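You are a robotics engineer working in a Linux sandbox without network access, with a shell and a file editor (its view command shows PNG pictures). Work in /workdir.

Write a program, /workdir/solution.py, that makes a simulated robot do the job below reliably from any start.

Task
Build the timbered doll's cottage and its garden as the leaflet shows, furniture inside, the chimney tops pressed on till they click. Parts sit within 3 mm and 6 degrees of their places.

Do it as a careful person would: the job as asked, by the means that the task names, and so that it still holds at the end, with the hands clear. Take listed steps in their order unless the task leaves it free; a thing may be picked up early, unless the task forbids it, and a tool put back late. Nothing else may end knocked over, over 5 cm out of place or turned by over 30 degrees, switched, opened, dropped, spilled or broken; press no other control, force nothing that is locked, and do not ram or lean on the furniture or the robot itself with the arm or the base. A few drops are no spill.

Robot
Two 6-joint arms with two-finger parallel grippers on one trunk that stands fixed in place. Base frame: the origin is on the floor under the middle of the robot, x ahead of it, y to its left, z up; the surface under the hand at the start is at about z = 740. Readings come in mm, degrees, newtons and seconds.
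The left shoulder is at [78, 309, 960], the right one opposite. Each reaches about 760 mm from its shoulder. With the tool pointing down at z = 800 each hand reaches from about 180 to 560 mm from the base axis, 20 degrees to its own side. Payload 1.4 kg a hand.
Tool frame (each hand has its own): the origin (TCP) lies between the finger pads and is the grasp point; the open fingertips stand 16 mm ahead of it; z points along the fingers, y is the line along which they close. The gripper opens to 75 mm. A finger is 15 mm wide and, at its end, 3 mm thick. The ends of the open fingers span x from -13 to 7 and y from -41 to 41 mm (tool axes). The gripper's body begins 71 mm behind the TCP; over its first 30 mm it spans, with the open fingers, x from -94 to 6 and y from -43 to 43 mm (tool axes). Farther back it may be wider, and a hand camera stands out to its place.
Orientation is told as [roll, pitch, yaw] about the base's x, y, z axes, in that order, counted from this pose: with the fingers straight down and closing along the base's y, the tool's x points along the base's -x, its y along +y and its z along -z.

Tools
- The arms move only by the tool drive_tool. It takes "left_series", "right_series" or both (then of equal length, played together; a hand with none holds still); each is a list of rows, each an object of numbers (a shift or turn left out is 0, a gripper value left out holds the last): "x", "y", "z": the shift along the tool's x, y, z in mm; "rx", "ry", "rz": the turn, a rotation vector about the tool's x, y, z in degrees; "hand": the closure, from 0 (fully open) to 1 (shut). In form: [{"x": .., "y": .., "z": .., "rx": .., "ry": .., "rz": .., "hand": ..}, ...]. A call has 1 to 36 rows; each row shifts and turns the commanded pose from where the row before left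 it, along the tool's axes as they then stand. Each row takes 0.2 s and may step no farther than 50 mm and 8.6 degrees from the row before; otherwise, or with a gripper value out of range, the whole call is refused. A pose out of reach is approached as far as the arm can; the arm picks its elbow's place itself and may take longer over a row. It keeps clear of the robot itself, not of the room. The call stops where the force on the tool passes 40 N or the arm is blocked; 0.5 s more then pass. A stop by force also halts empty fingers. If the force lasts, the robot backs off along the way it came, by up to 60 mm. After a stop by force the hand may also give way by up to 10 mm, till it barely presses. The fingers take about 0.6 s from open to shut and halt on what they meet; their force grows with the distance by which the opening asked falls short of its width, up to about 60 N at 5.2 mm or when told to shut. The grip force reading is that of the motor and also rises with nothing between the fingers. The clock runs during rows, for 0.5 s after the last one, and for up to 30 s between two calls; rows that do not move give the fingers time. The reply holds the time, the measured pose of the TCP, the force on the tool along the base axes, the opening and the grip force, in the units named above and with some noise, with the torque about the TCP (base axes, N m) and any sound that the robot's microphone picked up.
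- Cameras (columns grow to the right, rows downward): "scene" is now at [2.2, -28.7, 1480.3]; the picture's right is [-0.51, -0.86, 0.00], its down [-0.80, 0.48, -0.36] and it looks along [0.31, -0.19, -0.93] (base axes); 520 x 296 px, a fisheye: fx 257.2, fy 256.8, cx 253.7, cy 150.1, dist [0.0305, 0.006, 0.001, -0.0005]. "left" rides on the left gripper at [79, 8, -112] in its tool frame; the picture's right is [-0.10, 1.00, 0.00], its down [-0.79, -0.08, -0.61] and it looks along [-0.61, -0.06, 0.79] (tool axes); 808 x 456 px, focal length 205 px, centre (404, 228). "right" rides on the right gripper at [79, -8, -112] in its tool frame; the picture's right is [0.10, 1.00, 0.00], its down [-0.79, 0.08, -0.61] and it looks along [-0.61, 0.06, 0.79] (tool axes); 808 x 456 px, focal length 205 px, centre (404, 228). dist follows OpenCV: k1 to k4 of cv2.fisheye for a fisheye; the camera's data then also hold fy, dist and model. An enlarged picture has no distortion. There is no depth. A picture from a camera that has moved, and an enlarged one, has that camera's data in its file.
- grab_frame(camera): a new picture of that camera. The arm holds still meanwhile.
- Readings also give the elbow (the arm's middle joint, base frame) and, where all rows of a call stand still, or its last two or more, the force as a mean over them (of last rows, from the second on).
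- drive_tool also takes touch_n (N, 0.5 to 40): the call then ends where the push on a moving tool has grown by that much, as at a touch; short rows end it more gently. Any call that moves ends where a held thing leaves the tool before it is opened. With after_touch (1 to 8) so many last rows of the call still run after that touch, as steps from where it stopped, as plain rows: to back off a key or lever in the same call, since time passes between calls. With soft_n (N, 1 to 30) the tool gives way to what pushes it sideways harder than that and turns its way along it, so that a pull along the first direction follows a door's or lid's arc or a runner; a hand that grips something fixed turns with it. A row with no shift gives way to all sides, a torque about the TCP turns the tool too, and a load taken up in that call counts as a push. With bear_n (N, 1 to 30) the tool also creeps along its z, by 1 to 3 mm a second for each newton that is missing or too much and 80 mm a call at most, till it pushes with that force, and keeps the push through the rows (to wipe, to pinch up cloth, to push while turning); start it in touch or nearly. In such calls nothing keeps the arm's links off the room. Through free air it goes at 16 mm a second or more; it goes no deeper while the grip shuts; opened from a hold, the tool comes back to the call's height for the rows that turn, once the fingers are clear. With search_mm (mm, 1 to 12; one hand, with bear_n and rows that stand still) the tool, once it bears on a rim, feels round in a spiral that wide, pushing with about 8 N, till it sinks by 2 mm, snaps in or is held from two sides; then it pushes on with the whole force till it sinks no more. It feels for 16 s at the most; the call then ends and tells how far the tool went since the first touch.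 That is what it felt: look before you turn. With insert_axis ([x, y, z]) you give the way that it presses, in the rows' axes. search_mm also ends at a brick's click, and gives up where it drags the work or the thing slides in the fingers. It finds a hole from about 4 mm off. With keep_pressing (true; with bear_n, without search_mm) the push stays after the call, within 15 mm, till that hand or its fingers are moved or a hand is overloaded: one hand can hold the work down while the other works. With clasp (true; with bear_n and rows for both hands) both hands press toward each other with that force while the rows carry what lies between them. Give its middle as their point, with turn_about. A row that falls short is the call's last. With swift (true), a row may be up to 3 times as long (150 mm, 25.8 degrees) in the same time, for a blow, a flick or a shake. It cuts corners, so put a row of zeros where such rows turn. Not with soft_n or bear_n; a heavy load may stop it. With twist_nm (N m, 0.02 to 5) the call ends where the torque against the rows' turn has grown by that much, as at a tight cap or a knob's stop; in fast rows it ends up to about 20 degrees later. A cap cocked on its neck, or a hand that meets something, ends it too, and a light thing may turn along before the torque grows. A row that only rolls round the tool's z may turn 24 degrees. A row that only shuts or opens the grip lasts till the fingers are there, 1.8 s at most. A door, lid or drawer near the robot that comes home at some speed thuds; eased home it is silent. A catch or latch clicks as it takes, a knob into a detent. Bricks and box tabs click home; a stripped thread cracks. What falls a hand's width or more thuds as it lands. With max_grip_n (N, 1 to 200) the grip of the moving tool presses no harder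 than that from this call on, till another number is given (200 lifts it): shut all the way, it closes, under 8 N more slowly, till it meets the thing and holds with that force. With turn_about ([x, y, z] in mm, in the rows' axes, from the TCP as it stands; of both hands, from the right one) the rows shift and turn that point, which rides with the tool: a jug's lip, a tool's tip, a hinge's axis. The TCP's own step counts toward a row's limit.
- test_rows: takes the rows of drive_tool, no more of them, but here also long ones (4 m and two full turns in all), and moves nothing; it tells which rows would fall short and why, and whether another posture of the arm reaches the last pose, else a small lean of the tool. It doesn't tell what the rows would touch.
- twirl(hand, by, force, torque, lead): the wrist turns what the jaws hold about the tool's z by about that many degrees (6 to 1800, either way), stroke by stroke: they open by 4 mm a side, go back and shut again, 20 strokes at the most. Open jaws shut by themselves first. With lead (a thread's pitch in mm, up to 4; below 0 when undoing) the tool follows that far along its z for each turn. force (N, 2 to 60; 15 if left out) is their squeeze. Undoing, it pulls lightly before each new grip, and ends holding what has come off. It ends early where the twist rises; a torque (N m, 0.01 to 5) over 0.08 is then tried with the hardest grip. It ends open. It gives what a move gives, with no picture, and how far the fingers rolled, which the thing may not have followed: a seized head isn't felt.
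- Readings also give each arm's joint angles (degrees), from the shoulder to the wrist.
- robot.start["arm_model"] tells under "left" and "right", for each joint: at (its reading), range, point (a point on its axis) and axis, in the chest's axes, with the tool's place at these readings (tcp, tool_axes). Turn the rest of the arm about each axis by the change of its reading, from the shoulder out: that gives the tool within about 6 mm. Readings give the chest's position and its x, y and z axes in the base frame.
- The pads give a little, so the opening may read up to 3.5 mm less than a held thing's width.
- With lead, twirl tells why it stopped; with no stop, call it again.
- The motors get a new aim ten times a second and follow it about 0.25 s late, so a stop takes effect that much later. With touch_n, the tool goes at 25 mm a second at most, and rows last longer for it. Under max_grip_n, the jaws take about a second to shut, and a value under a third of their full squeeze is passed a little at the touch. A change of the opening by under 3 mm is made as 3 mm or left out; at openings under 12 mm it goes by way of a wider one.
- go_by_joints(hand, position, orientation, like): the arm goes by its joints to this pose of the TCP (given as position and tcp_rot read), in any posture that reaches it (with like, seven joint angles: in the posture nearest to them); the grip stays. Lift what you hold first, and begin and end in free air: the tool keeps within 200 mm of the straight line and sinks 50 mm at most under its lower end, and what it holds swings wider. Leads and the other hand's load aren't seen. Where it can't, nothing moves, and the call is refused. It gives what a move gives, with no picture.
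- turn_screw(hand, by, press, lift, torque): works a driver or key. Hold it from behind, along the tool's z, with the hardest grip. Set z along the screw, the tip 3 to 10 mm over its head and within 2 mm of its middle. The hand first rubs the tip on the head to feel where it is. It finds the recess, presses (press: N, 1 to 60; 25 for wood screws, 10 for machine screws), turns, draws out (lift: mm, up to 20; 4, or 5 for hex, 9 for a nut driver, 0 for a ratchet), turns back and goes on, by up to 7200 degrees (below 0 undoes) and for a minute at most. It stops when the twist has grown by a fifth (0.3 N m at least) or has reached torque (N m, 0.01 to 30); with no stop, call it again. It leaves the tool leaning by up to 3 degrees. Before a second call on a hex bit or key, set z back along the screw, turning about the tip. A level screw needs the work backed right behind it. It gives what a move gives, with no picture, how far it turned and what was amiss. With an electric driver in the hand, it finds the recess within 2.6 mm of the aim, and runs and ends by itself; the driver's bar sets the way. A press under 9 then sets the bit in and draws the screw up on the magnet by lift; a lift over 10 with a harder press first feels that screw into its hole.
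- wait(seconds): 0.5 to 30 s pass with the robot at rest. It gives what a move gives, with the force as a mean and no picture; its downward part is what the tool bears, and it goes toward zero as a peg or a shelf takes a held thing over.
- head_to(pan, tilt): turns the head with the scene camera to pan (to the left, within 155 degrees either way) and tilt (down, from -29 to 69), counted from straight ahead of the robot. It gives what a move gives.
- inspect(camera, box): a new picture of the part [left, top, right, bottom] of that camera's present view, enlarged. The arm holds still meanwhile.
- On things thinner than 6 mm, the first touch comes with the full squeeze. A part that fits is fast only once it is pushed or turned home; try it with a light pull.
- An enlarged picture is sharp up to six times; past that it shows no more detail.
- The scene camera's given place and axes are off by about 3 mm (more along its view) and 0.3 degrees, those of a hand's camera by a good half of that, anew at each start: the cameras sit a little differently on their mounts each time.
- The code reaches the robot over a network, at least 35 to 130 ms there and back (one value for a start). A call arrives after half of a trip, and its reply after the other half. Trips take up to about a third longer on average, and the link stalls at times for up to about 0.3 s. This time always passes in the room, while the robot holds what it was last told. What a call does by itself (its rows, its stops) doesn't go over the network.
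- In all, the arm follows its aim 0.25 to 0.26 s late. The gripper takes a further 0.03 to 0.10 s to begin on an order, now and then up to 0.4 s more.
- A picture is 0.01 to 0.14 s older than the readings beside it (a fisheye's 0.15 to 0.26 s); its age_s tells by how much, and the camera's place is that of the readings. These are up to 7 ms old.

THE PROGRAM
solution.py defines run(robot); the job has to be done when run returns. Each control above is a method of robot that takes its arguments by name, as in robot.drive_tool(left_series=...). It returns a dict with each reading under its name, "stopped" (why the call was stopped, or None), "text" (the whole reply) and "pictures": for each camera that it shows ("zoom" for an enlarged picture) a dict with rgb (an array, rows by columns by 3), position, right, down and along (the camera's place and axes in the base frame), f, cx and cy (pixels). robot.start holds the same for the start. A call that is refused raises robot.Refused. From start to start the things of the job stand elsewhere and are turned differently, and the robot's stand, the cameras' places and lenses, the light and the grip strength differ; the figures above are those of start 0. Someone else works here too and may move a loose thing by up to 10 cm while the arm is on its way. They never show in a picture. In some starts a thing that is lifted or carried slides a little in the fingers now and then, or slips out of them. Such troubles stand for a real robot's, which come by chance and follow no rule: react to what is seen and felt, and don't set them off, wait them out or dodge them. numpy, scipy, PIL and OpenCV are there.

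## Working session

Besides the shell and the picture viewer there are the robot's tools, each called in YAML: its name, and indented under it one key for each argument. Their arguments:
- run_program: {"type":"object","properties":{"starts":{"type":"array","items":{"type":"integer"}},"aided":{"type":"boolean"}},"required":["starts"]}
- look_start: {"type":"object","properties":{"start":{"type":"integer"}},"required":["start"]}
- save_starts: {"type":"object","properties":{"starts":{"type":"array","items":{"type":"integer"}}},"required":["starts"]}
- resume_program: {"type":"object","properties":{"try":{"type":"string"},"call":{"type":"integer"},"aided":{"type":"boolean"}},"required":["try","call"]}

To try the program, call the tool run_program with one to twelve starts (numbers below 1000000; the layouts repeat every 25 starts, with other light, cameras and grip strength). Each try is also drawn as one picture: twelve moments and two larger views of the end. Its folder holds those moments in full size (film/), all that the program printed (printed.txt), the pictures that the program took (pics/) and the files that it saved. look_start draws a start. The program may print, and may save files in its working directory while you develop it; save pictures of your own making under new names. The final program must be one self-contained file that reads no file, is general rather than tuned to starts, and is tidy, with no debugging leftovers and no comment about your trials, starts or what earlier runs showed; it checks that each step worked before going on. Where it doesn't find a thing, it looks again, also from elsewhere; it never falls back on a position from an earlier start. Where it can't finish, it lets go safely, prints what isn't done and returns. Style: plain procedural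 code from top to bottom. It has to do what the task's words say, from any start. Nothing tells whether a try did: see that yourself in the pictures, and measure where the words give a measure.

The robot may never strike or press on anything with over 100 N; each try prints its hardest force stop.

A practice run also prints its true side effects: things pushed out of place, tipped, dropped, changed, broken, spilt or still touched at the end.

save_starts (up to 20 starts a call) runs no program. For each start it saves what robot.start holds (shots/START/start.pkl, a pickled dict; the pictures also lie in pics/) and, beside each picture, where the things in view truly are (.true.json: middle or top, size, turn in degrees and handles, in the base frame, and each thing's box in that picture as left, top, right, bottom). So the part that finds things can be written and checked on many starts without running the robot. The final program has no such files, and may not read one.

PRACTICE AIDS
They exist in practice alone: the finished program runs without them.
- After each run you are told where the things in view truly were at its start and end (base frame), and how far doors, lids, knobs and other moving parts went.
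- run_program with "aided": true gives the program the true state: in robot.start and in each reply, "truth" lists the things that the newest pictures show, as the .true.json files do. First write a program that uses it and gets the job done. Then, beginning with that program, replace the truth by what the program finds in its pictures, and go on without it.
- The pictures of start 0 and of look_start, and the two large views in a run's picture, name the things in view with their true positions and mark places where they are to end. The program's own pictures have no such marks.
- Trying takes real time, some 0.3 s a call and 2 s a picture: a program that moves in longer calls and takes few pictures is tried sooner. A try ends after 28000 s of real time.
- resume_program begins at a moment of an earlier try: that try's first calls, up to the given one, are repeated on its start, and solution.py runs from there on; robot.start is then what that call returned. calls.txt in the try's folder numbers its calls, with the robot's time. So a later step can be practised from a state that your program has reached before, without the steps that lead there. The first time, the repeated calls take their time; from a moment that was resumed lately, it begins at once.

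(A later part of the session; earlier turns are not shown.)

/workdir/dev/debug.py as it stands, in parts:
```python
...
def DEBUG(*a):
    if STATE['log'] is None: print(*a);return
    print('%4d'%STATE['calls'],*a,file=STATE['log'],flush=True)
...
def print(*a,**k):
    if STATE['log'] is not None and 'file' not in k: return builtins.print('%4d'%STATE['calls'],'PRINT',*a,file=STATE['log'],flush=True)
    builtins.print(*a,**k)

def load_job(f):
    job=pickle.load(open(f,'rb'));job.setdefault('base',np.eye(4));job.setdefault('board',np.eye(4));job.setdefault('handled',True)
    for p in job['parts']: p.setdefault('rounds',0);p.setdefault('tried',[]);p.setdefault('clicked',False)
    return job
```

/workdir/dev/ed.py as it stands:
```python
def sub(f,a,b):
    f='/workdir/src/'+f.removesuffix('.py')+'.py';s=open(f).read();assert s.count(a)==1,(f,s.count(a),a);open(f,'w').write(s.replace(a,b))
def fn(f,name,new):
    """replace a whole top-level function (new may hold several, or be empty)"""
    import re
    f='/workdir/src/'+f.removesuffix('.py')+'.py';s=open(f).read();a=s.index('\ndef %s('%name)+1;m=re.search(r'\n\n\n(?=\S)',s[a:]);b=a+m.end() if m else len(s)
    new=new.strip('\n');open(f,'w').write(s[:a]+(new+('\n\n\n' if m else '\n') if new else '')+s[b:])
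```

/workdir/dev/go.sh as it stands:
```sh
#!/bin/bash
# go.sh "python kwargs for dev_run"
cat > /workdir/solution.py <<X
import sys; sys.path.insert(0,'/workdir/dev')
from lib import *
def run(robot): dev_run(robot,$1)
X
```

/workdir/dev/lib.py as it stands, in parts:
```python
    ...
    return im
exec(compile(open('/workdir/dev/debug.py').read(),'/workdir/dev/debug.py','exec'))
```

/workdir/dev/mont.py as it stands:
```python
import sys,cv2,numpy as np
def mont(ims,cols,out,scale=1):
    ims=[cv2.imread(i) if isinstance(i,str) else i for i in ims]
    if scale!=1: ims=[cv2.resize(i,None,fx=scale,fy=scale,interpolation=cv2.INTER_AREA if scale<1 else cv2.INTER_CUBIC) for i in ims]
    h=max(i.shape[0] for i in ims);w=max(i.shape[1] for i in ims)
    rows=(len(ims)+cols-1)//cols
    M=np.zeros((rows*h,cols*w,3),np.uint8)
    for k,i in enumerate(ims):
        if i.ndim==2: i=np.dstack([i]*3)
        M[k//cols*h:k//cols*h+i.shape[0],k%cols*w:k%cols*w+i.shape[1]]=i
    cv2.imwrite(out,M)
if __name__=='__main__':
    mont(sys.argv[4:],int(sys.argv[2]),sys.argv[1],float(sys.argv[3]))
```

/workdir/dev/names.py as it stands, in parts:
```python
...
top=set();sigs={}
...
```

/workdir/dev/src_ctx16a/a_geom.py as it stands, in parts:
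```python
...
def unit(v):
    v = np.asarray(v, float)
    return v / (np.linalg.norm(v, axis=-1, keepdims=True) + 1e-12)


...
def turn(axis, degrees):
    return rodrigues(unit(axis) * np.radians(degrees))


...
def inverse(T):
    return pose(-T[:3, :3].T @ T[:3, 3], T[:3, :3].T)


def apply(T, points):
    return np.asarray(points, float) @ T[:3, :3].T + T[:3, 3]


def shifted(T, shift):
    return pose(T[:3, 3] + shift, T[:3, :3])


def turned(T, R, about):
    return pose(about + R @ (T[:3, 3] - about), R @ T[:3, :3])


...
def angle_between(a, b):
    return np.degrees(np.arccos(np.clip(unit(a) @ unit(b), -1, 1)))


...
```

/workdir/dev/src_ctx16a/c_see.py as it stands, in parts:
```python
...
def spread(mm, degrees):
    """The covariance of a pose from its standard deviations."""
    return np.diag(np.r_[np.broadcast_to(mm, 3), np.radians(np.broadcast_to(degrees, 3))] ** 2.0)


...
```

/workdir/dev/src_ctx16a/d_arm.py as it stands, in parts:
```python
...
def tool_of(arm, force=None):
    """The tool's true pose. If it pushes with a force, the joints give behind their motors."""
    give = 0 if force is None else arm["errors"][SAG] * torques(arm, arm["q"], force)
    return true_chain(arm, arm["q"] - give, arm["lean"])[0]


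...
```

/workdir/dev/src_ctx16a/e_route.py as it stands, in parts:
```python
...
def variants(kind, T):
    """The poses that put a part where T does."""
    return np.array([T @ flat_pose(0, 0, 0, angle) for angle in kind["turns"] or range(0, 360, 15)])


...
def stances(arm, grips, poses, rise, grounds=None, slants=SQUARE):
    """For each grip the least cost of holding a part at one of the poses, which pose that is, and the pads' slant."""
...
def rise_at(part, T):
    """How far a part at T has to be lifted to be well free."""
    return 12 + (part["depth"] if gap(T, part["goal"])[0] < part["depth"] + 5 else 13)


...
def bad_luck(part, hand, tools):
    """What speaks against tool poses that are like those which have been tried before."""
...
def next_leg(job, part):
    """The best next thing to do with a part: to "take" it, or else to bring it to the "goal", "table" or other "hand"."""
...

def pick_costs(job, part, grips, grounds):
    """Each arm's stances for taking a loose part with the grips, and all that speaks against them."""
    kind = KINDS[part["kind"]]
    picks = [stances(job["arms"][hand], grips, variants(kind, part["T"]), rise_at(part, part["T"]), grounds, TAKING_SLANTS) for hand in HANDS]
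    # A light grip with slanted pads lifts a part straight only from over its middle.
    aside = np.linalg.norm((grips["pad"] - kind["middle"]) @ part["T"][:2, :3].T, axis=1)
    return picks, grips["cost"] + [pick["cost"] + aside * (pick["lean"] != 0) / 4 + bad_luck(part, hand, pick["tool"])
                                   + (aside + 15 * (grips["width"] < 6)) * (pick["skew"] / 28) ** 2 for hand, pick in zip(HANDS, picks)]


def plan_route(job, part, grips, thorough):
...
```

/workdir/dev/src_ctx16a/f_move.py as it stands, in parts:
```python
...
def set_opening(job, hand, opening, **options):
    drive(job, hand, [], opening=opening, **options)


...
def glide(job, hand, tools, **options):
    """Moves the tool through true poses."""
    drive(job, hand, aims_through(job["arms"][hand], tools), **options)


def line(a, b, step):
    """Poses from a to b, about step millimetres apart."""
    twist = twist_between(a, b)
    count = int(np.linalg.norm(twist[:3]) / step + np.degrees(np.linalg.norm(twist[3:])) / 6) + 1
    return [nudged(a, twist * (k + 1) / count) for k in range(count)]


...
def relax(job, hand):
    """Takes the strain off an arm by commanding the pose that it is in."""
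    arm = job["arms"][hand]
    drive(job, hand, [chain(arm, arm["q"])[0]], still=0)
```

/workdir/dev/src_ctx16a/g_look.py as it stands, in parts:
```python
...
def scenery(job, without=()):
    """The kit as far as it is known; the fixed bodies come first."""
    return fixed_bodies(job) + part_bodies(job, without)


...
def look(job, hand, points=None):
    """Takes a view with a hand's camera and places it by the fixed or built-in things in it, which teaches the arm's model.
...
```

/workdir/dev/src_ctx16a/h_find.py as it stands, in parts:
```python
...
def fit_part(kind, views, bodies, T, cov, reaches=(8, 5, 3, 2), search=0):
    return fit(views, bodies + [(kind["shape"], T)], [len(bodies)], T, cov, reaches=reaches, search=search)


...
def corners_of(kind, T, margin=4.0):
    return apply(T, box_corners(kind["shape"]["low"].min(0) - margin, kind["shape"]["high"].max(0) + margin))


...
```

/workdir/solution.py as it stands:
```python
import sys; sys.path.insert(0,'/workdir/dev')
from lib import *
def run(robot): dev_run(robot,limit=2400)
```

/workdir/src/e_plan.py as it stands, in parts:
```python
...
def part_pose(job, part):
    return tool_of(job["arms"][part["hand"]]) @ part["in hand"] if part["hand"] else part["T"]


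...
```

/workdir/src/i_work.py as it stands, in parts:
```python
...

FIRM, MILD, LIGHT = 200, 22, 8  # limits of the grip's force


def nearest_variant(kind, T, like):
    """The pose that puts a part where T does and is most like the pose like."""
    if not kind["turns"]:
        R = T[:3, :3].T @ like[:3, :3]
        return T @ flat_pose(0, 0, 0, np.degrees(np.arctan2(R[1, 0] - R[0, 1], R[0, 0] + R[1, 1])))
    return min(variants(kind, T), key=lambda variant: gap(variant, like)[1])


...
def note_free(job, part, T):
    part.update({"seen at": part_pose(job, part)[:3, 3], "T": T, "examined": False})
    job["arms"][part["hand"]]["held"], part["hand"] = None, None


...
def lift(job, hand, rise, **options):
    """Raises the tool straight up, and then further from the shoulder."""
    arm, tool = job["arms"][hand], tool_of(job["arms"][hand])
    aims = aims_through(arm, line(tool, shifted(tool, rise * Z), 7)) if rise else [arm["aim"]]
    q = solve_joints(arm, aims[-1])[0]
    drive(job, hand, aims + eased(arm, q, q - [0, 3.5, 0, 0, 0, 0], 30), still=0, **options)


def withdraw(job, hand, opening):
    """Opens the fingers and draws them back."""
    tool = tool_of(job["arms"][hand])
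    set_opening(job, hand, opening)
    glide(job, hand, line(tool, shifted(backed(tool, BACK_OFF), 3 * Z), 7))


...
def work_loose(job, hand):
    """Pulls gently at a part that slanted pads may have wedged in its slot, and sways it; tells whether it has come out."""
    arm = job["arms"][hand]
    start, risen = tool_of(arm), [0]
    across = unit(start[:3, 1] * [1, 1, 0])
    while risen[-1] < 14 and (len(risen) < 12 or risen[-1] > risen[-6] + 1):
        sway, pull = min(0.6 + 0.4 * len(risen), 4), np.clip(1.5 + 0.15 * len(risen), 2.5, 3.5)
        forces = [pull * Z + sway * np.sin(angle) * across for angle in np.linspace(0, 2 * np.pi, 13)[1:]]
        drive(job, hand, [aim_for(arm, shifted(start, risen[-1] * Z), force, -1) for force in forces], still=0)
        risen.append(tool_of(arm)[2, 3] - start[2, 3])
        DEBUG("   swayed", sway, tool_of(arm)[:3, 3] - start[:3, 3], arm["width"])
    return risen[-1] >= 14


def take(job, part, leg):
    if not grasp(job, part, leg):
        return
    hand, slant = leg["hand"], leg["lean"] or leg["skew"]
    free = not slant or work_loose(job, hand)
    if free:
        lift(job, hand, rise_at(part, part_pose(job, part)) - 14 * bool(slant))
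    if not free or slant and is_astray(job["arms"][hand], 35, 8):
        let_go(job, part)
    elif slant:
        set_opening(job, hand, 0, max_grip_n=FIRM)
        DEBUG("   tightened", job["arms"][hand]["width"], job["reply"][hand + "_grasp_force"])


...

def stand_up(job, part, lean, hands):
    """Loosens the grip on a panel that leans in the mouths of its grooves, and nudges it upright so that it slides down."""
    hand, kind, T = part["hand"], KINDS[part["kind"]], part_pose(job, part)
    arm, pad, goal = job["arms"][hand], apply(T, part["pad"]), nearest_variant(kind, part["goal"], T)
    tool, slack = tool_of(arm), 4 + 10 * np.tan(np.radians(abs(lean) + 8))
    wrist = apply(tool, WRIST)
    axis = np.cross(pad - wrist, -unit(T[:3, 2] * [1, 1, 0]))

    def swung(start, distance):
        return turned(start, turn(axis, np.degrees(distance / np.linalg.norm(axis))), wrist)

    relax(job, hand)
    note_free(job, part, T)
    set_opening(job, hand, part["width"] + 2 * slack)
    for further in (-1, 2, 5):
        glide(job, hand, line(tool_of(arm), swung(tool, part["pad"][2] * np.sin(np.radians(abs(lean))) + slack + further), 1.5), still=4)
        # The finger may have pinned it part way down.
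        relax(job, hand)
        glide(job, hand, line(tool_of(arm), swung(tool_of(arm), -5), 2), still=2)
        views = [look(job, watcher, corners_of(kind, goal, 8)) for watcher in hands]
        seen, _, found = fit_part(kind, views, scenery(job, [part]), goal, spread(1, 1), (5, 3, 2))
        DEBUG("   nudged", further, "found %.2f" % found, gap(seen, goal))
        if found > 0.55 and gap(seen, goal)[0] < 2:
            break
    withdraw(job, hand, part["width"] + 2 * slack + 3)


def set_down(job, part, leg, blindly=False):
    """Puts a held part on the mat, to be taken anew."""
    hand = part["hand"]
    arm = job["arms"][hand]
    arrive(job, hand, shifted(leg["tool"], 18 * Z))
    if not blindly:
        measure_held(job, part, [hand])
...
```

```bash
cd /workdir && cat > dev/t.py <<'E'
import sys
sys.path.insert(0,'/workdir/dev')
from ed import *
sub('i_work','''    while risen[-1] < 14 and (len''','''    while risen[-1] < LOOSE and (len''')
sub('i_work','''    return risen[-1] >= 14''','''    return risen[-1] >= LOOSE''')
sub('i_work','''        lift(job, hand, rise_at(part, part_pose(job, part)) - 14 * bool(slant))''','''        lift(job, hand, rise_at(part, part_pose(job, part)) - LOOSE * bool(slant))''')
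sub('i_work','''FIRM, MILD, LIGHT = 200, 22, 8  # limits of the grip's force
''','''FIRM, MILD, LIGHT = 200, 22, 8  # limits of the grip's force
LOOSE = 19.0  # a rise of the hand after which a part is out of its slot, even if the pads have crept
''')
fn('i_work','stand_up','''def stand_up(job, part, lean, hands):
    """Loosens the grip on a panel that leans in the mouths of its grooves, and tips it upright by its top so that it slides down."""
    hand, kind, T = part["hand"], KINDS[part["kind"]], part_pose(job, part)
    arm, goal = job["arms"][hand], nearest_variant(kind, part["goal"], T)
    slack, (_, end, top) = 4 + 10 * np.tan(np.radians(abs(lean) + 8)), kind["shape"]["points"].max(0)
    pads = apply(part["in hand"] @ np.eye(4), np.zeros((0, 3)))
    pads = apply(inverse(part["in hand"]), FINGER_SKIN[FINGER_SKIN[:, 2] > -16] * [1, 0, 1])
    tip = min(pads, key=lambda point: point[2] + 100 * (abs(point[1]) > end - 3))
    rise = max(top - 16 - tip[2], 0)
    tool, push = shifted(tool_of(arm), rise * T[:3, 2]), -unit(T[:3, 2] * [1, 1, 0])
    wrist = apply(tool, WRIST)
    axis = np.cross(apply(T, tip + rise * Z) - wrist, push)

    def swung(start, distance):
        return turned(start, turn(axis, np.degrees(distance / np.linalg.norm(axis))), wrist)

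    relax(job, hand)
    note_free(job, part, T)
    set_opening(job, hand, part["width"] + 2 * slack)
    if rise > 4:
        glide(job, hand, line(tool_of(arm), tool, 4))
    for further in (-1, 2, 5):
        glide(job, hand, line(tool_of(arm), swung(tool, (tip[2] + rise) * np.sin(np.radians(abs(lean))) + slack + further), 1.5), still=4)
        # The finger may have pinned it part way down.
        relax(job, hand)
        glide(job, hand, line(tool_of(arm), swung(tool_of(arm), -5), 2), still=2)
        views = [look(job, watcher, corners_of(kind, goal, 8)) for watcher in hands]
        seen, _, found = fit_part(kind, views, scenery(job, [part]), goal, spread(1, 1), (5, 3, 2))
        DEBUG("   nudged", further, "found %.2f" % found, gap(seen, goal), "tip", tip, "rise %.0f" % rise)
        if found > 0.55 and gap(seen, goal)[0] < 2:
            break
    withdraw(job, hand, part["width"] + 2 * slack + 3)
''')
sub('i_work','''    pads = apply(part["in hand"] @ np.eye(4), np.zeros((0, 3)))
''','')
fn('e_route','pick_costs','''def pick_costs(job, part, grips, grounds):
    """Each arm's stances for taking a loose part with the grips, and all that speaks against them."""
    kind, T = KINDS[part["kind"]], part["T"]
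    picks = [stances(job["arms"][hand], grips, variants(kind, T), rise_at(part, T), grounds, TAKING_SLANTS) for hand in HANDS]
    # A light grip with slanted pads lifts a part straight only from over its middle, and it creeps towards the top.
    aside = np.linalg.norm((grips["pad"] - kind["middle"]) @ T[:2, :3].T, axis=1)
    shallow = np.clip(13 + apply(T, grips["pad"])[:, 2] - apply(T, kind["skin"])[:, 2].max(), 0, None)
    return picks, grips["cost"] + [pick["cost"] + (aside / 4 + shallow / 2) * (pick["lean"] != 0) + bad_luck(part, hand, pick["tool"])
                                   + (aside + 15 * (grips["width"] < 6)) * (pick["skew"] / 28) ** 2 for hand, pick in zip(HANDS, picks)]
''')
E
python3 dev/t.py && python3 dev/names.py; cat > dev/t.py <<'E'
from lib import *
for run,call in (('061_start107',210),('061_start100',278),('061_start112',None),('061_start102',231)):
    import glob,re
    if call is None:
        call=[int(l.split()[0]) for l in open('/workdir/runs/%s/log.txt'%run) if 'SAVED fireplace' in l][0]
    job=load_job('/workdir/runs/%s/job%d.pkl'%(run,call))
    part=[p for p in job['parts'] if p['kind']=='long wall'][0]
    for k in range(3):
        leg=next_leg(job,part)
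        print(run,leg['hand'],'lean',leg['lean'],'skew',leg['skew'],'tcp',leg['tool'][:3,3].round(0),'pad',leg['pad'].round(0),'total %.1f'%leg['total'],'then',leg['then']['to'],'tilt %.0f'%angle_between(leg['tool'][:3,2],-Z))
        part['tried'].append((leg['hand'],leg['tool']))
E
python3 dev/t.py
```

```text
unused set()
061_start107 left lean 15.0 skew 0.0 tcp [ 34. 237.  44.] pad [ 0.  1. 46.] total 37.5 then hand tilt 33
061_start107 left lean 15.0 skew 0.0 tcp [ 35. 248.  37.] pad [  0. -12.  42.] total 39.7 then hand tilt 33
061_start107 left lean 15.0 skew 0.0 tcp [ 34. 237.  44.] pad [ 0.  1. 46.] total 39.1 then hand tilt 33
061_start100 left lean 18.0 skew 0.0 tcp [ 33. 238.  50.] pad [ 0.  2. 49.] total 46.9 then hand tilt 43
061_start100 left lean -18.0 skew 0.0 tcp [ 31. 223.  59.] pad [ 0. -5. 52.] total 48.0 then hand tilt 27
061_start100 left lean 18.0 skew 0.0 tcp [ 32. 238.  57.] pad [ 0. -0. 52.] total 48.4 then hand tilt 43
061_start112 left lean 15.0 skew 0.0 tcp [ 35. 249.  37.] pad [ 0. 12. 42.] total 35.9 then goal tilt 33
061_start112 left lean 15.0 skew 0.0 tcp [ 35. 249.  37.] pad [ 0. 12. 42.] total 37.4 then goal tilt 33
061_start112 left lean -15.0 skew 0.0 tcp [ 34. 222.  38.] pad [ 0. -2. 40.] total 37.4 then hand tilt 18
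061_start102 left lean -15.0 skew 0.0 tcp [ 33. 223.  52.] pad [ 0. -1. 49.] total 41.4 then hand tilt 25
061_start102 left lean 15.0 skew 0.0 tcp [ 33. 238.  50.] pad [ 0.  2. 49.] total 41.9 then hand tilt 42
061_start102 left lean 15.0 skew 0.0 tcp [ 34. 237.  44.] pad [ 0.  1. 46.] total 40.2 then hand tilt 33
```

```bash
cd /workdir && dev/go.sh "stop='window',limit=1000" && grep -n "def dev_run" -A48 dev/lib.py
```

```text
(no output)
```

run_program:
  starts: [125,127,132,137,150,152,157,162,175,177,182,107]

```text
start 125: the program ran to its end; ended at 1128 s after 541 calls; force stops 0; side effects: none; picture: runs/062_start125/film.png
truly, at the start (base frame, mm): long wall panel middle [628.0, 152.0, 778.0], turned -90.0 degrees; red door panel middle [576.0, 240.0, 778.0], turned -90.0 degrees; side wall panel middle [524.0, 120.0, 778.0], turned -90.0 degrees; window panel middle [524.0, 240.0, 778.0], turned -90.0 degrees; side wall panel middle [576.0, 120.0, 778.0], turned -90.0 degrees; window panel middle [472.0, 102.0, 778.0], turned -90.0 degrees; brick fireplace middle [514.0, 304.0, 772.0], turned -99.0 degrees; stair flight middle [404.0, 326.0, 764.0], turned 161.0 degrees; loft floor middle [392.0, 155.0, 763.0], turned -90.0 degrees; gable panel middle [468.0, -295.0, 774.0], turned -90.0 degrees; gable panel middle [520.0, -295.0, 774.0], turned -90.0 degrees; attic cot middle [331.0, -411.0, 755.0], turned -20.0 degrees; slate roof middle [600.0, -330.0, 788.0], turned -90.0 degrees; chimney stack middle [390.0, -439.0, 764.0], turned 139.0 degrees; picket fence middle [438.0, -25.0, 763.0], turned -90.0 degrees; picket fence middle [438.0, -135.0, 763.0], turned -90.0 degrees
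truly, at the end (base frame, mm): long wall panel middle [634.0, -80.0, 792.0], turned -90.0 degrees; red door panel middle [554.0, -80.0, 792.0], turned -90.0 degrees; side wall panel middle [594.0, -150.0, 792.0], turned 180.0 degrees; window panel middle [554.0, -125.0, 792.0], turned -90.0 degrees; side wall panel middle [594.0, -10.0, 792.0], turned 0.0 degrees; window panel middle [472.0, 102.0, 778.0], turned -90.0 degrees; brick fireplace middle [594.0, -122.0, 786.0], turned 90.0 degrees; stair flight middle [609.0, -52.0, 787.0], turned -90.0 degrees; loft floor middle [412.0, 177.0, 763.0], turned -91.0 degrees; gable panel middle [468.0, -295.0, 774.0], turned -90.0 degrees; gable panel middle [520.0, -295.0, 774.0], turned -90.0 degrees; attic cot middle [330.0, -411.0, 754.0], turned -18.0 degrees; slate roof middle [600.0, -330.0, 788.0], turned -90.0 degrees; chimney stack middle [390.0, -439.0, 764.0], turned 139.0 degrees; picket fence middle [438.0, -25.0, 763.0], turned -90.0 degrees; picket fence middle [438.0, -135.0, 763.0], turned -90.0 degrees

start 127: the program ran to its end; ended at 1037 s after 521 calls; force stops 0; side effects: none; picture: runs/062_start127/film.png
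truly, at the start (base frame, mm): long wall panel middle [628.0, 152.0, 778.0], turned -90.0 degrees; red door panel middle [576.0, 240.0, 778.0], turned -90.0 degrees; side wall panel middle [524.0, 120.0, 778.0], turned -90.0 degrees; window panel middle [524.0, 240.0, 778.0], turned -90.0 degrees; side wall panel middle [576.0, 120.0, 778.0], turned -90.0 degrees; window panel middle [472.0, 102.0, 778.0], turned -90.0 degrees; brick fireplace middle [654.0, 246.0, 772.0], turned -174.0 degrees; stair flight middle [471.0, 243.0, 773.0], turned -121.0 degrees; loft floor middle [392.0, 155.0, 763.0], turned -90.0 degrees; gable panel middle [468.0, -295.0, 774.0], turned -90.0 degrees; gable panel middle [520.0, -295.0, 774.0], turned -90.0 degrees; attic cot middle [374.0, -236.0, 757.0], turned 163.0 degrees; slate roof middle [440.0, -442.0, 783.0], turned -10.0 degrees; chimney stack middle [349.0, -282.0, 764.0], turned -93.0 degrees; picket fence middle [438.0, -25.0, 763.0], turned -90.0 degrees; picket fence middle [438.0, -135.0, 763.0], turned -90.0 degrees
truly, at the end (base frame, mm): long wall panel middle [634.0, -79.0, 792.0], turned -90.0 degrees; red door panel middle [554.0, -80.0, 792.0], turned -90.0 degrees; side wall panel middle [595.0, -150.0, 792.0], turned -180.0 degrees; window panel middle [554.0, -125.0, 792.0], turned -89.0 degrees; window panel middle [472.0, 102.0, 778.0], turned -90.0 degrees; brick fireplace middle [594.0, -121.0, 786.0], turned 90.0 degrees; stair flight middle [609.0, -53.0, 787.0], turned -90.0 degrees; loft floor middle [392.0, 155.0, 763.0], turned -90.0 degrees; gable panel middle [468.0, -295.0, 774.0], turned -90.0 degrees; gable panel middle [520.0, -295.0, 774.0], turned -90.0 degrees; attic cot middle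 [374.0, -236.0, 757.0], turned 163.0 degrees; slate roof middle [439.0, -442.0, 783.0], turned -10.0 degrees; chimney stack middle [349.0, -282.0, 764.0], turned -93.0 degrees; picket fence middle [438.0, -25.0, 763.0], turned -90.0 degrees; picket fence middle [438.0, -135.0, 763.0], turned -90.0 degrees; tiny apple tree middle [375.0, 44.0, 760.0], turned 31.0 degrees

start 132: the program ran to its end; ended at 1102 s after 553 calls; force stops 0; side effects: none; picture: runs/062_start132/film.png
truly, at the start (base frame, mm): long wall panel middle [628.0, 152.0, 778.0], turned -90.0 degrees; red door panel middle [576.0, 240.0, 778.0], turned -90.0 degrees; side wall panel middle [524.0, 120.0, 778.0], turned -90.0 degrees; window panel middle [524.0, 240.0, 778.0], turned -90.0 degrees; side wall panel middle [576.0, 120.0, 778.0], turned -90.0 degrees; window panel middle [472.0, 102.0, 778.0], turned -90.0 degrees; brick fireplace middle [363.0, 16.0, 772.0], turned 166.0 degrees; stair flight middle [524.0, 298.0, 773.0], turned 66.0 degrees; loft floor middle [392.0, 155.0, 763.0], turned -90.0 degrees; gable panel middle [468.0, -295.0, 774.0], turned -90.0 degrees; gable panel middle [520.0, -295.0, 774.0], turned -90.0 degrees; attic cot middle [506.0, -456.0, 757.0], turned -65.0 degrees; slate roof middle [621.0, -393.0, 783.0], turned -87.0 degrees; chimney stack middle [407.0, -440.0, 764.0], turned 31.0 degrees; picket fence middle [438.0, -25.0, 763.0], turned -90.0 degrees; picket fence middle [438.0, -135.0, 763.0], turned -90.0 degrees
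truly, at the end (base frame, mm): long wall panel middle [634.0, -80.0, 792.0], turned -90.0 degrees; red door panel middle [554.0, -80.0, 792.0], turned -91.0 degrees; side wall panel middle [595.0, -150.0, 792.0], turned 180.0 degrees; window panel middle [554.0, -124.0, 792.0], turned -90.0 degrees; side wall panel middle [594.0, -10.0, 792.0], turned 0.0 degrees; window panel middle [472.0, 102.0, 778.0], turned -90.0 degrees; brick fireplace middle [594.0, -121.0, 786.0], turned 90.0 degrees; stair flight middle [609.0, -51.0, 787.0], turned -92.0 degrees; loft floor middle [392.0, 155.0, 763.0], turned -90.0 degrees; gable panel middle [468.0, -295.0, 774.0], turned -90.0 degrees; gable panel middle [520.0, -295.0, 774.0], turned -90.0 degrees; attic cot middle [506.0, -456.0, 757.0], turned -65.0 degrees; slate roof middle [622.0, -393.0, 783.0], turned -87.0 degrees; chimney stack middle [407.0, -440.0, 764.0], turned 31.0 degrees; picket fence middle [438.0, -25.0, 763.0], turned -90.0 degrees; picket fence middle [438.0, -135.0, 763.0], turned -90.0 degrees

start 137: the program ran to its end; ended at 1227 s after 569 calls; force stops 0; side effects: none; picture: runs/062_start137/film.png
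truly, at the start (base frame, mm): long wall panel middle [628.0, 252.0, 778.0], turned -90.0 degrees; red door panel middle [576.0, 340.0, 778.0], turned -90.0 degrees; side wall panel middle [524.0, 220.0, 778.0], turned -90.0 degrees; window panel middle [524.0, 340.0, 778.0], turned -90.0 degrees; side wall panel middle [576.0, 220.0, 778.0], turned -90.0 degrees; window panel middle [472.0, 202.0, 778.0], turned -90.0 degrees; brick fireplace middle [493.0, 340.0, 772.0], turned 177.0 degrees; stair flight middle [695.0, 307.0, 749.0], turned -116.0 degrees; loft floor middle [392.0, 255.0, 763.0], turned -90.0 degrees; gable panel middle [468.0, -195.0, 774.0], turned -90.0 degrees; gable panel middle [520.0, -195.0, 774.0], turned -90.0 degrees; attic cot middle [413.0, -243.0, 757.0], turned -37.0 degrees; slate roof middle [598.0, -339.0, 787.0], turned 163.0 degrees; chimney stack middle [446.0, -383.0, 755.0], turned -102.0 degrees; picket fence middle [438.0, 75.0, 763.0], turned -90.0 degrees; picket fence middle [438.0, -35.0, 763.0], turned -90.0 degrees
truly, at the end (base frame, mm): long wall panel middle [634.0, 20.0, 792.0], turned -90.0 degrees; red door panel middle [554.0, 20.0, 792.0], turned 90.0 degrees; side wall panel middle [593.0, -50.0, 792.0], turned 0.0 degrees; window panel middle [554.0, -25.0, 792.0], turned 90.0 degrees; window panel middle [472.0, 202.0, 778.0], turned -90.0 degrees; brick fireplace middle [593.0, -21.0, 786.0], turned 89.0 degrees; stair flight middle [609.0, 48.0, 787.0], turned -90.0 degrees; loft floor middle [392.0, 255.0, 763.0], turned -90.0 degrees; gable panel middle [468.0, -195.0, 774.0], turned -90.0 degrees; gable panel middle [520.0, -195.0, 774.0], turned -90.0 degrees; attic cot middle [413.0,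 -243.0, 757.0], turned -37.0 degrees; slate roof middle [598.0, -340.0, 787.0], turned 163.0 degrees; chimney stack middle [446.0, -383.0, 755.0], turned -102.0 degrees; picket fence middle [438.0, 75.0, 763.0], turned -90.0 degrees; picket fence middle [438.0, -35.0, 763.0], turned -90.0 degrees; tiny apple tree middle [341.0, 77.0, 759.0], turned -90.0 degrees

start 150: the program ran to its end; ended at 1189 s after 582 calls; force stops 0; side effects: none; picture: runs/062_start150/film.png
truly, at the start (base frame, mm): long wall panel middle [628.0, 152.0, 778.0], turned -90.0 degrees; red door panel middle [576.0, 240.0, 778.0], turned -90.0 degrees; side wall panel middle [524.0, 120.0, 778.0], turned -90.0 degrees; window panel middle [524.0, 240.0, 778.0], turned -90.0 degrees; side wall panel middle [576.0, 120.0, 778.0], turned -90.0 degrees; window panel middle [472.0, 102.0, 778.0], turned -90.0 degrees; brick fireplace middle [514.0, 304.0, 772.0], turned -99.0 degrees; stair flight middle [404.0, 326.0, 764.0], turned 161.0 degrees; loft floor middle [392.0, 155.0, 763.0], turned -90.0 degrees; gable panel middle [468.0, -295.0, 774.0], turned -90.0 degrees; gable panel middle [520.0, -295.0, 774.0], turned -90.0 degrees; attic cot middle [331.0, -411.0, 755.0], turned -20.0 degrees; slate roof middle [600.0, -330.0, 788.0], turned -90.0 degrees; chimney stack middle [390.0, -439.0, 764.0], turned 139.0 degrees; picket fence middle [438.0, -25.0, 763.0], turned -90.0 degrees; picket fence middle [438.0, -135.0, 763.0], turned -90.0 degrees
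truly, at the end (base frame, mm): long wall panel middle [634.0, -81.0, 792.0], turned -90.0 degrees; red door panel middle [554.0, -81.0, 792.0], turned -91.0 degrees; side wall panel middle [594.0, -150.0, 792.0], turned -180.0 degrees; window panel middle [554.0, -126.0, 792.0], turned -90.0 degrees; side wall panel middle [595.0, -10.0, 792.0], turned 0.0 degrees; window panel middle [472.0, 102.0, 778.0], turned -90.0 degrees; brick fireplace middle [594.0, -121.0, 786.0], turned 90.0 degrees; stair flight middle [609.0, -52.0, 787.0], turned -90.0 degrees; loft floor middle [392.0, 155.0, 763.0], turned -90.0 degrees; gable panel middle [468.0, -295.0, 774.0], turned -90.0 degrees; gable panel middle [520.0, -295.0, 774.0], turned -90.0 degrees; attic cot middle [329.0, -411.0, 754.0], turned -18.0 degrees; slate roof middle [600.0, -330.0, 788.0], turned -90.0 degrees; chimney stack middle [390.0, -439.0, 764.0], turned 139.0 degrees; picket fence middle [438.0, -25.0, 763.0], turned -90.0 degrees; picket fence middle [438.0, -135.0, 763.0], turned -90.0 degrees

start 152: the program ran to its end; ended at 1040 s after 514 calls; force stops 0; side effects: none; picture: runs/062_start152/film.png
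truly, at the start (base frame, mm): long wall panel middle [628.0, 152.0, 778.0], turned -90.0 degrees; red door panel middle [576.0, 240.0, 778.0], turned -90.0 degrees; side wall panel middle [524.0, 120.0, 778.0], turned -90.0 degrees; window panel middle [524.0, 240.0, 778.0], turned -90.0 degrees; side wall panel middle [576.0, 120.0, 778.0], turned -90.0 degrees; window panel middle [472.0, 102.0, 778.0], turned -90.0 degrees; brick fireplace middle [654.0, 246.0, 772.0], turned -174.0 degrees; stair flight middle [471.0, 243.0, 773.0], turned -121.0 degrees; loft floor middle [392.0, 155.0, 763.0], turned -90.0 degrees; gable panel middle [468.0, -295.0, 774.0], turned -90.0 degrees; gable panel middle [520.0, -295.0, 774.0], turned -90.0 degrees; attic cot middle [374.0, -236.0, 757.0], turned 163.0 degrees; slate roof middle [440.0, -442.0, 783.0], turned -10.0 degrees; chimney stack middle [349.0, -282.0, 764.0], turned -93.0 degrees; picket fence middle [438.0, -25.0, 763.0], turned -90.0 degrees; picket fence middle [438.0, -135.0, 763.0], turned -90.0 degrees
truly, at the end (base frame, mm): long wall panel middle [634.0, -80.0, 792.0], turned -90.0 degrees; red door panel middle [554.0, -80.0, 792.0], turned -90.0 degrees; side wall panel middle [594.0, -150.0, 792.0], turned -180.0 degrees; window panel middle [554.0, -126.0, 792.0], turned -90.0 degrees; window panel middle [472.0, 102.0, 778.0], turned -90.0 degrees; brick fireplace middle [594.0, -121.0, 786.0], turned 90.0 degrees; stair flight middle [610.0, -52.0, 787.0], turned -90.0 degrees; loft floor middle [392.0, 155.0, 763.0], turned -90.0 degrees; gable panel middle [468.0, -295.0, 774.0], turned -90.0 degrees; gable panel middle [520.0, -295.0, 774.0], turned -90.0 degrees; attic cot middle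 [374.0, -236.0, 757.0], turned 163.0 degrees; slate roof middle [439.0, -442.0, 783.0], turned -10.0 degrees; chimney stack middle [349.0, -282.0, 764.0], turned -93.0 degrees; picket fence middle [438.0, -25.0, 763.0], turned -90.0 degrees; picket fence middle [438.0, -135.0, 763.0], turned -90.0 degrees; tiny apple tree middle [375.0, 44.0, 760.0], turned 31.0 degrees

start 157: the program ran to its end; ended at 2107 s after 1000 calls; force stops 0; side effects: none; picture: runs/062_start157/film.png
truly, at the start (base frame, mm): long wall panel middle [628.0, 152.0, 778.0], turned -90.0 degrees; red door panel middle [576.0, 240.0, 778.0], turned -90.0 degrees; side wall panel middle [524.0, 120.0, 778.0], turned -90.0 degrees; window panel middle [524.0, 240.0, 778.0], turned -90.0 degrees; side wall panel middle [576.0, 120.0, 778.0], turned -90.0 degrees; window panel middle [472.0, 102.0, 778.0], turned -90.0 degrees; brick fireplace middle [363.0, 16.0, 772.0], turned 166.0 degrees; stair flight middle [524.0, 298.0, 773.0], turned 66.0 degrees; loft floor middle [392.0, 155.0, 763.0], turned -90.0 degrees; gable panel middle [468.0, -295.0, 774.0], turned -90.0 degrees; gable panel middle [520.0, -295.0, 774.0], turned -90.0 degrees; attic cot middle [506.0, -456.0, 757.0], turned -65.0 degrees; slate roof middle [621.0, -393.0, 783.0], turned -87.0 degrees; chimney stack middle [407.0, -440.0, 764.0], turned 31.0 degrees; picket fence middle [438.0, -25.0, 763.0], turned -90.0 degrees; picket fence middle [438.0, -135.0, 763.0], turned -90.0 degrees
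truly, at the end (base frame, mm): long wall panel middle [628.0, 152.0, 778.0], turned -90.0 degrees; red door panel middle [576.0, 240.0, 778.0], turned -90.0 degrees; side wall panel middle [524.0, 120.0, 778.0], turned -90.0 degrees; window panel middle [524.0, 240.0, 778.0], turned -90.0 degrees; side wall panel middle [576.0, 120.0, 778.0], turned -90.0 degrees; window panel middle [472.0, 102.0, 778.0], turned -90.0 degrees; brick fireplace middle [393.0, 34.0, 757.0], turned 6.0 degrees; stair flight middle [609.0, -51.0, 787.0], turned -90.0 degrees; loft floor middle [392.0, 155.0, 763.0], turned -90.0 degrees; gable panel middle [468.0, -295.0, 774.0], turned -90.0 degrees; gable panel middle [520.0, -295.0, 774.0], turned -90.0 degrees; attic cot middle [506.0, -456.0, 757.0], turned -65.0 degrees; slate roof middle [621.0, -393.0, 783.0], turned -87.0 degrees; chimney stack middle [407.0, -440.0, 764.0], turned 31.0 degrees; picket fence middle [438.0, -25.0, 763.0], turned -90.0 degrees; picket fence middle [438.0, -135.0, 763.0], turned -90.0 degrees

start 162: the program ran to its end; ended at 1329 s after 624 calls; force stops 0; side effects: none; picture: runs/062_start162/film.png
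truly, at the start (base frame, mm): long wall panel middle [628.0, 252.0, 778.0], turned -90.0 degrees; red door panel middle [576.0, 340.0, 778.0], turned -90.0 degrees; side wall panel middle [524.0, 220.0, 778.0], turned -90.0 degrees; window panel middle [524.0, 340.0, 778.0], turned -90.0 degrees; side wall panel middle [576.0, 220.0, 778.0], turned -90.0 degrees; window panel middle [472.0, 202.0, 778.0], turned -90.0 degrees; brick fireplace middle [493.0, 340.0, 772.0], turned 177.0 degrees; stair flight middle [695.0, 306.0, 749.0], turned -116.0 degrees; loft floor middle [392.0, 255.0, 763.0], turned -90.0 degrees; gable panel middle [468.0, -195.0, 774.0], turned -90.0 degrees; gable panel middle [520.0, -195.0, 774.0], turned -90.0 degrees; attic cot middle [413.0, -243.0, 757.0], turned -37.0 degrees; slate roof middle [598.0, -339.0, 787.0], turned 163.0 degrees; chimney stack middle [446.0, -383.0, 755.0], turned -102.0 degrees; picket fence middle [438.0, 75.0, 763.0], turned -90.0 degrees; picket fence middle [438.0, -35.0, 763.0], turned -90.0 degrees
truly, at the end (base frame, mm): long wall panel middle [634.0, 20.0, 792.0], turned -90.0 degrees; red door panel middle [554.0, 20.0, 792.0], turned 90.0 degrees; side wall panel middle [594.0, -50.0, 792.0], turned 0.0 degrees; window panel middle [554.0, -25.0, 792.0], turned 90.0 degrees; side wall panel middle [594.0, 90.0, 792.0], turned 0.0 degrees; window panel middle [472.0, 202.0, 778.0], turned -90.0 degrees; brick fireplace middle [593.0, -21.0, 786.0], turned 90.0 degrees; stair flight middle [609.0, 48.0, 787.0], turned -90.0 degrees; loft floor middle [392.0, 255.0, 763.0], turned -90.0 degrees; gable panel middle [468.0, -195.0, 774.0], turned -90.0 degrees; gable panel middle [520.0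, -195.0, 774.0], turned -90.0 degrees; attic cot middle [413.0, -243.0, 757.0], turned -37.0 degrees; slate roof middle [598.0, -340.0, 787.0], turned 163.0 degrees; chimney stack middle [446.0, -383.0, 755.0], turned -102.0 degrees; picket fence middle [438.0, 75.0, 763.0], turned -90.0 degrees; picket fence middle [438.0, -35.0, 763.0], turned -90.0 degrees

start 175: the program ran to its end; ended at 1092 s after 535 calls; force stops 0; side effects: none; picture: runs/062_start175/film.png
truly, at the start (base frame, mm): long wall panel middle [628.0, 152.0, 778.0], turned -90.0 degrees; red door panel middle [576.0, 240.0, 778.0], turned -90.0 degrees; side wall panel middle [524.0, 120.0, 778.0], turned -90.0 degrees; window panel middle [524.0, 240.0, 778.0], turned -90.0 degrees; side wall panel middle [576.0, 120.0, 778.0], turned -90.0 degrees; window panel middle [472.0, 102.0, 778.0], turned -90.0 degrees; brick fireplace middle [514.0, 304.0, 772.0], turned -99.0 degrees; stair flight middle [404.0, 326.0, 764.0], turned 161.0 degrees; loft floor middle [392.0, 155.0, 763.0], turned -90.0 degrees; gable panel middle [468.0, -295.0, 774.0], turned -90.0 degrees; gable panel middle [520.0, -295.0, 774.0], turned -90.0 degrees; attic cot middle [331.0, -411.0, 755.0], turned -20.0 degrees; slate roof middle [600.0, -330.0, 788.0], turned -90.0 degrees; chimney stack middle [390.0, -439.0, 764.0], turned 139.0 degrees; picket fence middle [438.0, -25.0, 763.0], turned -90.0 degrees; picket fence middle [438.0, -135.0, 763.0], turned -90.0 degrees
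truly, at the end (base frame, mm): long wall panel middle [634.0, -80.0, 792.0], turned -90.0 degrees; red door panel middle [554.0, -81.0, 792.0], turned -90.0 degrees; side wall panel middle [594.0, -150.0, 792.0], turned -180.0 degrees; window panel middle [554.0, -125.0, 792.0], turned -90.0 degrees; side wall panel middle [594.0, -10.0, 792.0], turned 0.0 degrees; window panel middle [472.0, 102.0, 778.0], turned -90.0 degrees; brick fireplace middle [593.0, -121.0, 786.0], turned 90.0 degrees; stair flight middle [610.0, -52.0, 787.0], turned -90.0 degrees; loft floor middle [392.0, 155.0, 763.0], turned -90.0 degrees; gable panel middle [468.0, -295.0, 774.0], turned -90.0 degrees; gable panel middle [520.0, -295.0, 774.0], turned -90.0 degrees; attic cot middle [330.0, -411.0, 754.0], turned -18.0 degrees; slate roof middle [600.0, -330.0, 788.0], turned -90.0 degrees; chimney stack middle [390.0, -439.0, 764.0], turned 139.0 degrees; picket fence middle [438.0, -25.0, 763.0], turned -90.0 degrees; picket fence middle [438.0, -135.0, 763.0], turned -90.0 degrees

start 177: the program ran to its end; ended at 1091 s after 545 calls; force stops 0; side effects: none; picture: runs/062_start177/film.png
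truly, at the start (base frame, mm): long wall panel middle [628.0, 152.0, 778.0], turned -90.0 degrees; red door panel middle [576.0, 240.0, 778.0], turned -90.0 degrees; side wall panel middle [524.0, 120.0, 778.0], turned -90.0 degrees; window panel middle [524.0, 240.0, 778.0], turned -90.0 degrees; side wall panel middle [576.0, 120.0, 778.0], turned -90.0 degrees; window panel middle [472.0, 102.0, 778.0], turned -90.0 degrees; brick fireplace middle [654.0, 246.0, 772.0], turned -174.0 degrees; stair flight middle [471.0, 243.0, 773.0], turned -121.0 degrees; loft floor middle [392.0, 155.0, 763.0], turned -90.0 degrees; gable panel middle [468.0, -295.0, 774.0], turned -90.0 degrees; gable panel middle [520.0, -295.0, 774.0], turned -90.0 degrees; attic cot middle [374.0, -236.0, 757.0], turned 163.0 degrees; slate roof middle [440.0, -442.0, 783.0], turned -10.0 degrees; chimney stack middle [349.0, -282.0, 764.0], turned -93.0 degrees; picket fence middle [438.0, -25.0, 763.0], turned -90.0 degrees; picket fence middle [438.0, -135.0, 763.0], turned -90.0 degrees
truly, at the end (base frame, mm): long wall panel middle [633.0, -81.0, 792.0], turned -90.0 degrees; red door panel middle [553.0, -80.0, 792.0], turned -90.0 degrees; side wall panel middle [593.0, -150.0, 792.0], turned 180.0 degrees; window panel middle [554.0, -125.0, 792.0], turned -90.0 degrees; side wall panel middle [593.0, -11.0, 792.0], turned 0.0 degrees; window panel middle [472.0, 102.0, 778.0], turned -90.0 degrees; brick fireplace middle [592.0, -121.0, 786.0], turned 90.0 degrees; stair flight middle [607.0, -52.0, 787.0], turned -90.0 degrees; loft floor middle [392.0, 155.0, 763.0], turned -90.0 degrees; gable panel middle [468.0, -295.0, 774.0], turned -90.0 degrees; gable panel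 middle [520.0, -295.0, 774.0], turned -90.0 degrees; attic cot middle [374.0, -236.0, 757.0], turned 163.0 degrees; slate roof middle [439.0, -442.0, 783.0], turned -10.0 degrees; chimney stack middle [349.0, -282.0, 764.0], turned -93.0 degrees; picket fence middle [438.0, -25.0, 763.0], turned -90.0 degrees; picket fence middle [438.0, -135.0, 763.0], turned -90.0 degrees

start 182: the program ran to its end; ended at 1209 s after 620 calls; force stops 0; side effects: none; picture: runs/062_start182/film.png
truly, at the start (base frame, mm): long wall panel middle [628.0, 152.0, 778.0], turned -90.0 degrees; red door panel middle [576.0, 240.0, 778.0], turned -90.0 degrees; side wall panel middle [524.0, 120.0, 778.0], turned -90.0 degrees; window panel middle [524.0, 240.0, 778.0], turned -90.0 degrees; side wall panel middle [576.0, 120.0, 778.0], turned -90.0 degrees; window panel middle [472.0, 102.0, 778.0], turned -90.0 degrees; brick fireplace middle [363.0, 16.0, 772.0], turned 166.0 degrees; stair flight middle [524.0, 298.0, 773.0], turned 66.0 degrees; loft floor middle [392.0, 155.0, 763.0], turned -90.0 degrees; gable panel middle [468.0, -295.0, 774.0], turned -90.0 degrees; gable panel middle [520.0, -295.0, 774.0], turned -90.0 degrees; attic cot middle [506.0, -456.0, 757.0], turned -65.0 degrees; slate roof middle [621.0, -393.0, 783.0], turned -87.0 degrees; chimney stack middle [407.0, -440.0, 764.0], turned 31.0 degrees; picket fence middle [438.0, -25.0, 763.0], turned -90.0 degrees; picket fence middle [438.0, -135.0, 763.0], turned -90.0 degrees
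truly, at the end (base frame, mm): long wall panel middle [634.0, -80.0, 792.0], turned -90.0 degrees; red door panel middle [554.0, -79.0, 792.0], turned -89.0 degrees; side wall panel middle [595.0, -150.0, 792.0], turned -180.0 degrees; window panel middle [554.0, -125.0, 792.0], turned -90.0 degrees; side wall panel middle [594.0, -10.0, 792.0], turned 0.0 degrees; window panel middle [472.0, 102.0, 778.0], turned -90.0 degrees; brick fireplace middle [595.0, -120.0, 786.0], turned 90.0 degrees; stair flight middle [609.0, -51.0, 787.0], turned -91.0 degrees; loft floor middle [392.0, 155.0, 763.0], turned -90.0 degrees; gable panel middle [468.0, -295.0, 774.0], turned -90.0 degrees; gable panel middle [520.0, -295.0, 774.0], turned -90.0 degrees; attic cot middle [506.0, -456.0, 757.0], turned -65.0 degrees; slate roof middle [622.0, -393.0, 783.0], turned -87.0 degrees; chimney stack middle [407.0, -440.0, 764.0], turned 31.0 degrees; picket fence middle [438.0, -25.0, 763.0], turned -90.0 degrees; picket fence middle [438.0, -135.0, 763.0], turned -90.0 degrees

start 107: the program ran to its end; ended at 1148 s after 598 calls; force stops 0; side effects: none; picture: runs/062_start107/film.png
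truly, at the start (base frame, mm): long wall panel middle [628.0, 152.0, 778.0], turned -90.0 degrees; red door panel middle [576.0, 240.0, 778.0], turned -90.0 degrees; side wall panel middle [524.0, 120.0, 778.0], turned -90.0 degrees; window panel middle [524.0, 240.0, 778.0], turned -90.0 degrees; side wall panel middle [576.0, 120.0, 778.0], turned -90.0 degrees; window panel middle [472.0, 102.0, 778.0], turned -90.0 degrees; brick fireplace middle [363.0, 16.0, 772.0], turned 166.0 degrees; stair flight middle [524.0, 298.0, 773.0], turned 66.0 degrees; loft floor middle [392.0, 155.0, 763.0], turned -90.0 degrees; gable panel middle [468.0, -295.0, 774.0], turned -90.0 degrees; gable panel middle [520.0, -295.0, 774.0], turned -90.0 degrees; attic cot middle [506.0, -456.0, 757.0], turned -65.0 degrees; slate roof middle [621.0, -393.0, 783.0], turned -87.0 degrees; chimney stack middle [407.0, -440.0, 764.0], turned 31.0 degrees; picket fence middle [438.0, -25.0, 763.0], turned -90.0 degrees; picket fence middle [438.0, -135.0, 763.0], turned -90.0 degrees
truly, at the end (base frame, mm): long wall panel middle [634.0, -80.0, 792.0], turned -90.0 degrees; red door panel middle [554.0, -80.0, 792.0], turned -90.0 degrees; side wall panel middle [595.0, -150.0, 792.0], turned -180.0 degrees; window panel middle [554.0, -125.0, 792.0], turned -90.0 degrees; side wall panel middle [594.0, -10.0, 792.0], turned 0.0 degrees; window panel middle [472.0, 102.0, 778.0], turned -90.0 degrees; brick fireplace middle [594.0, -120.0, 786.0], turned 90.0 degrees; stair flight middle [609.0, -53.0, 787.0], turned -90.0 degrees; loft floor middle [392.0, 155.0, 763.0], turned -90.0 degrees; gable panel middle [468.0, -295.0, 774.0], turned -90.0 degrees; gable panel middle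 [520.0, -295.0, 774.0], turned -90.0 degrees; attic cot middle [506.0, -456.0, 757.0], turned -65.0 degrees; slate roof middle [622.0, -393.0, 783.0], turned -87.0 degrees; chimney stack middle [407.0, -440.0, 764.0], turned 31.0 degrees; picket fence middle [438.0, -25.0, 763.0], turned -90.0 degrees; picket fence middle [438.0, -135.0, 763.0], turned -90.0 degrees
```

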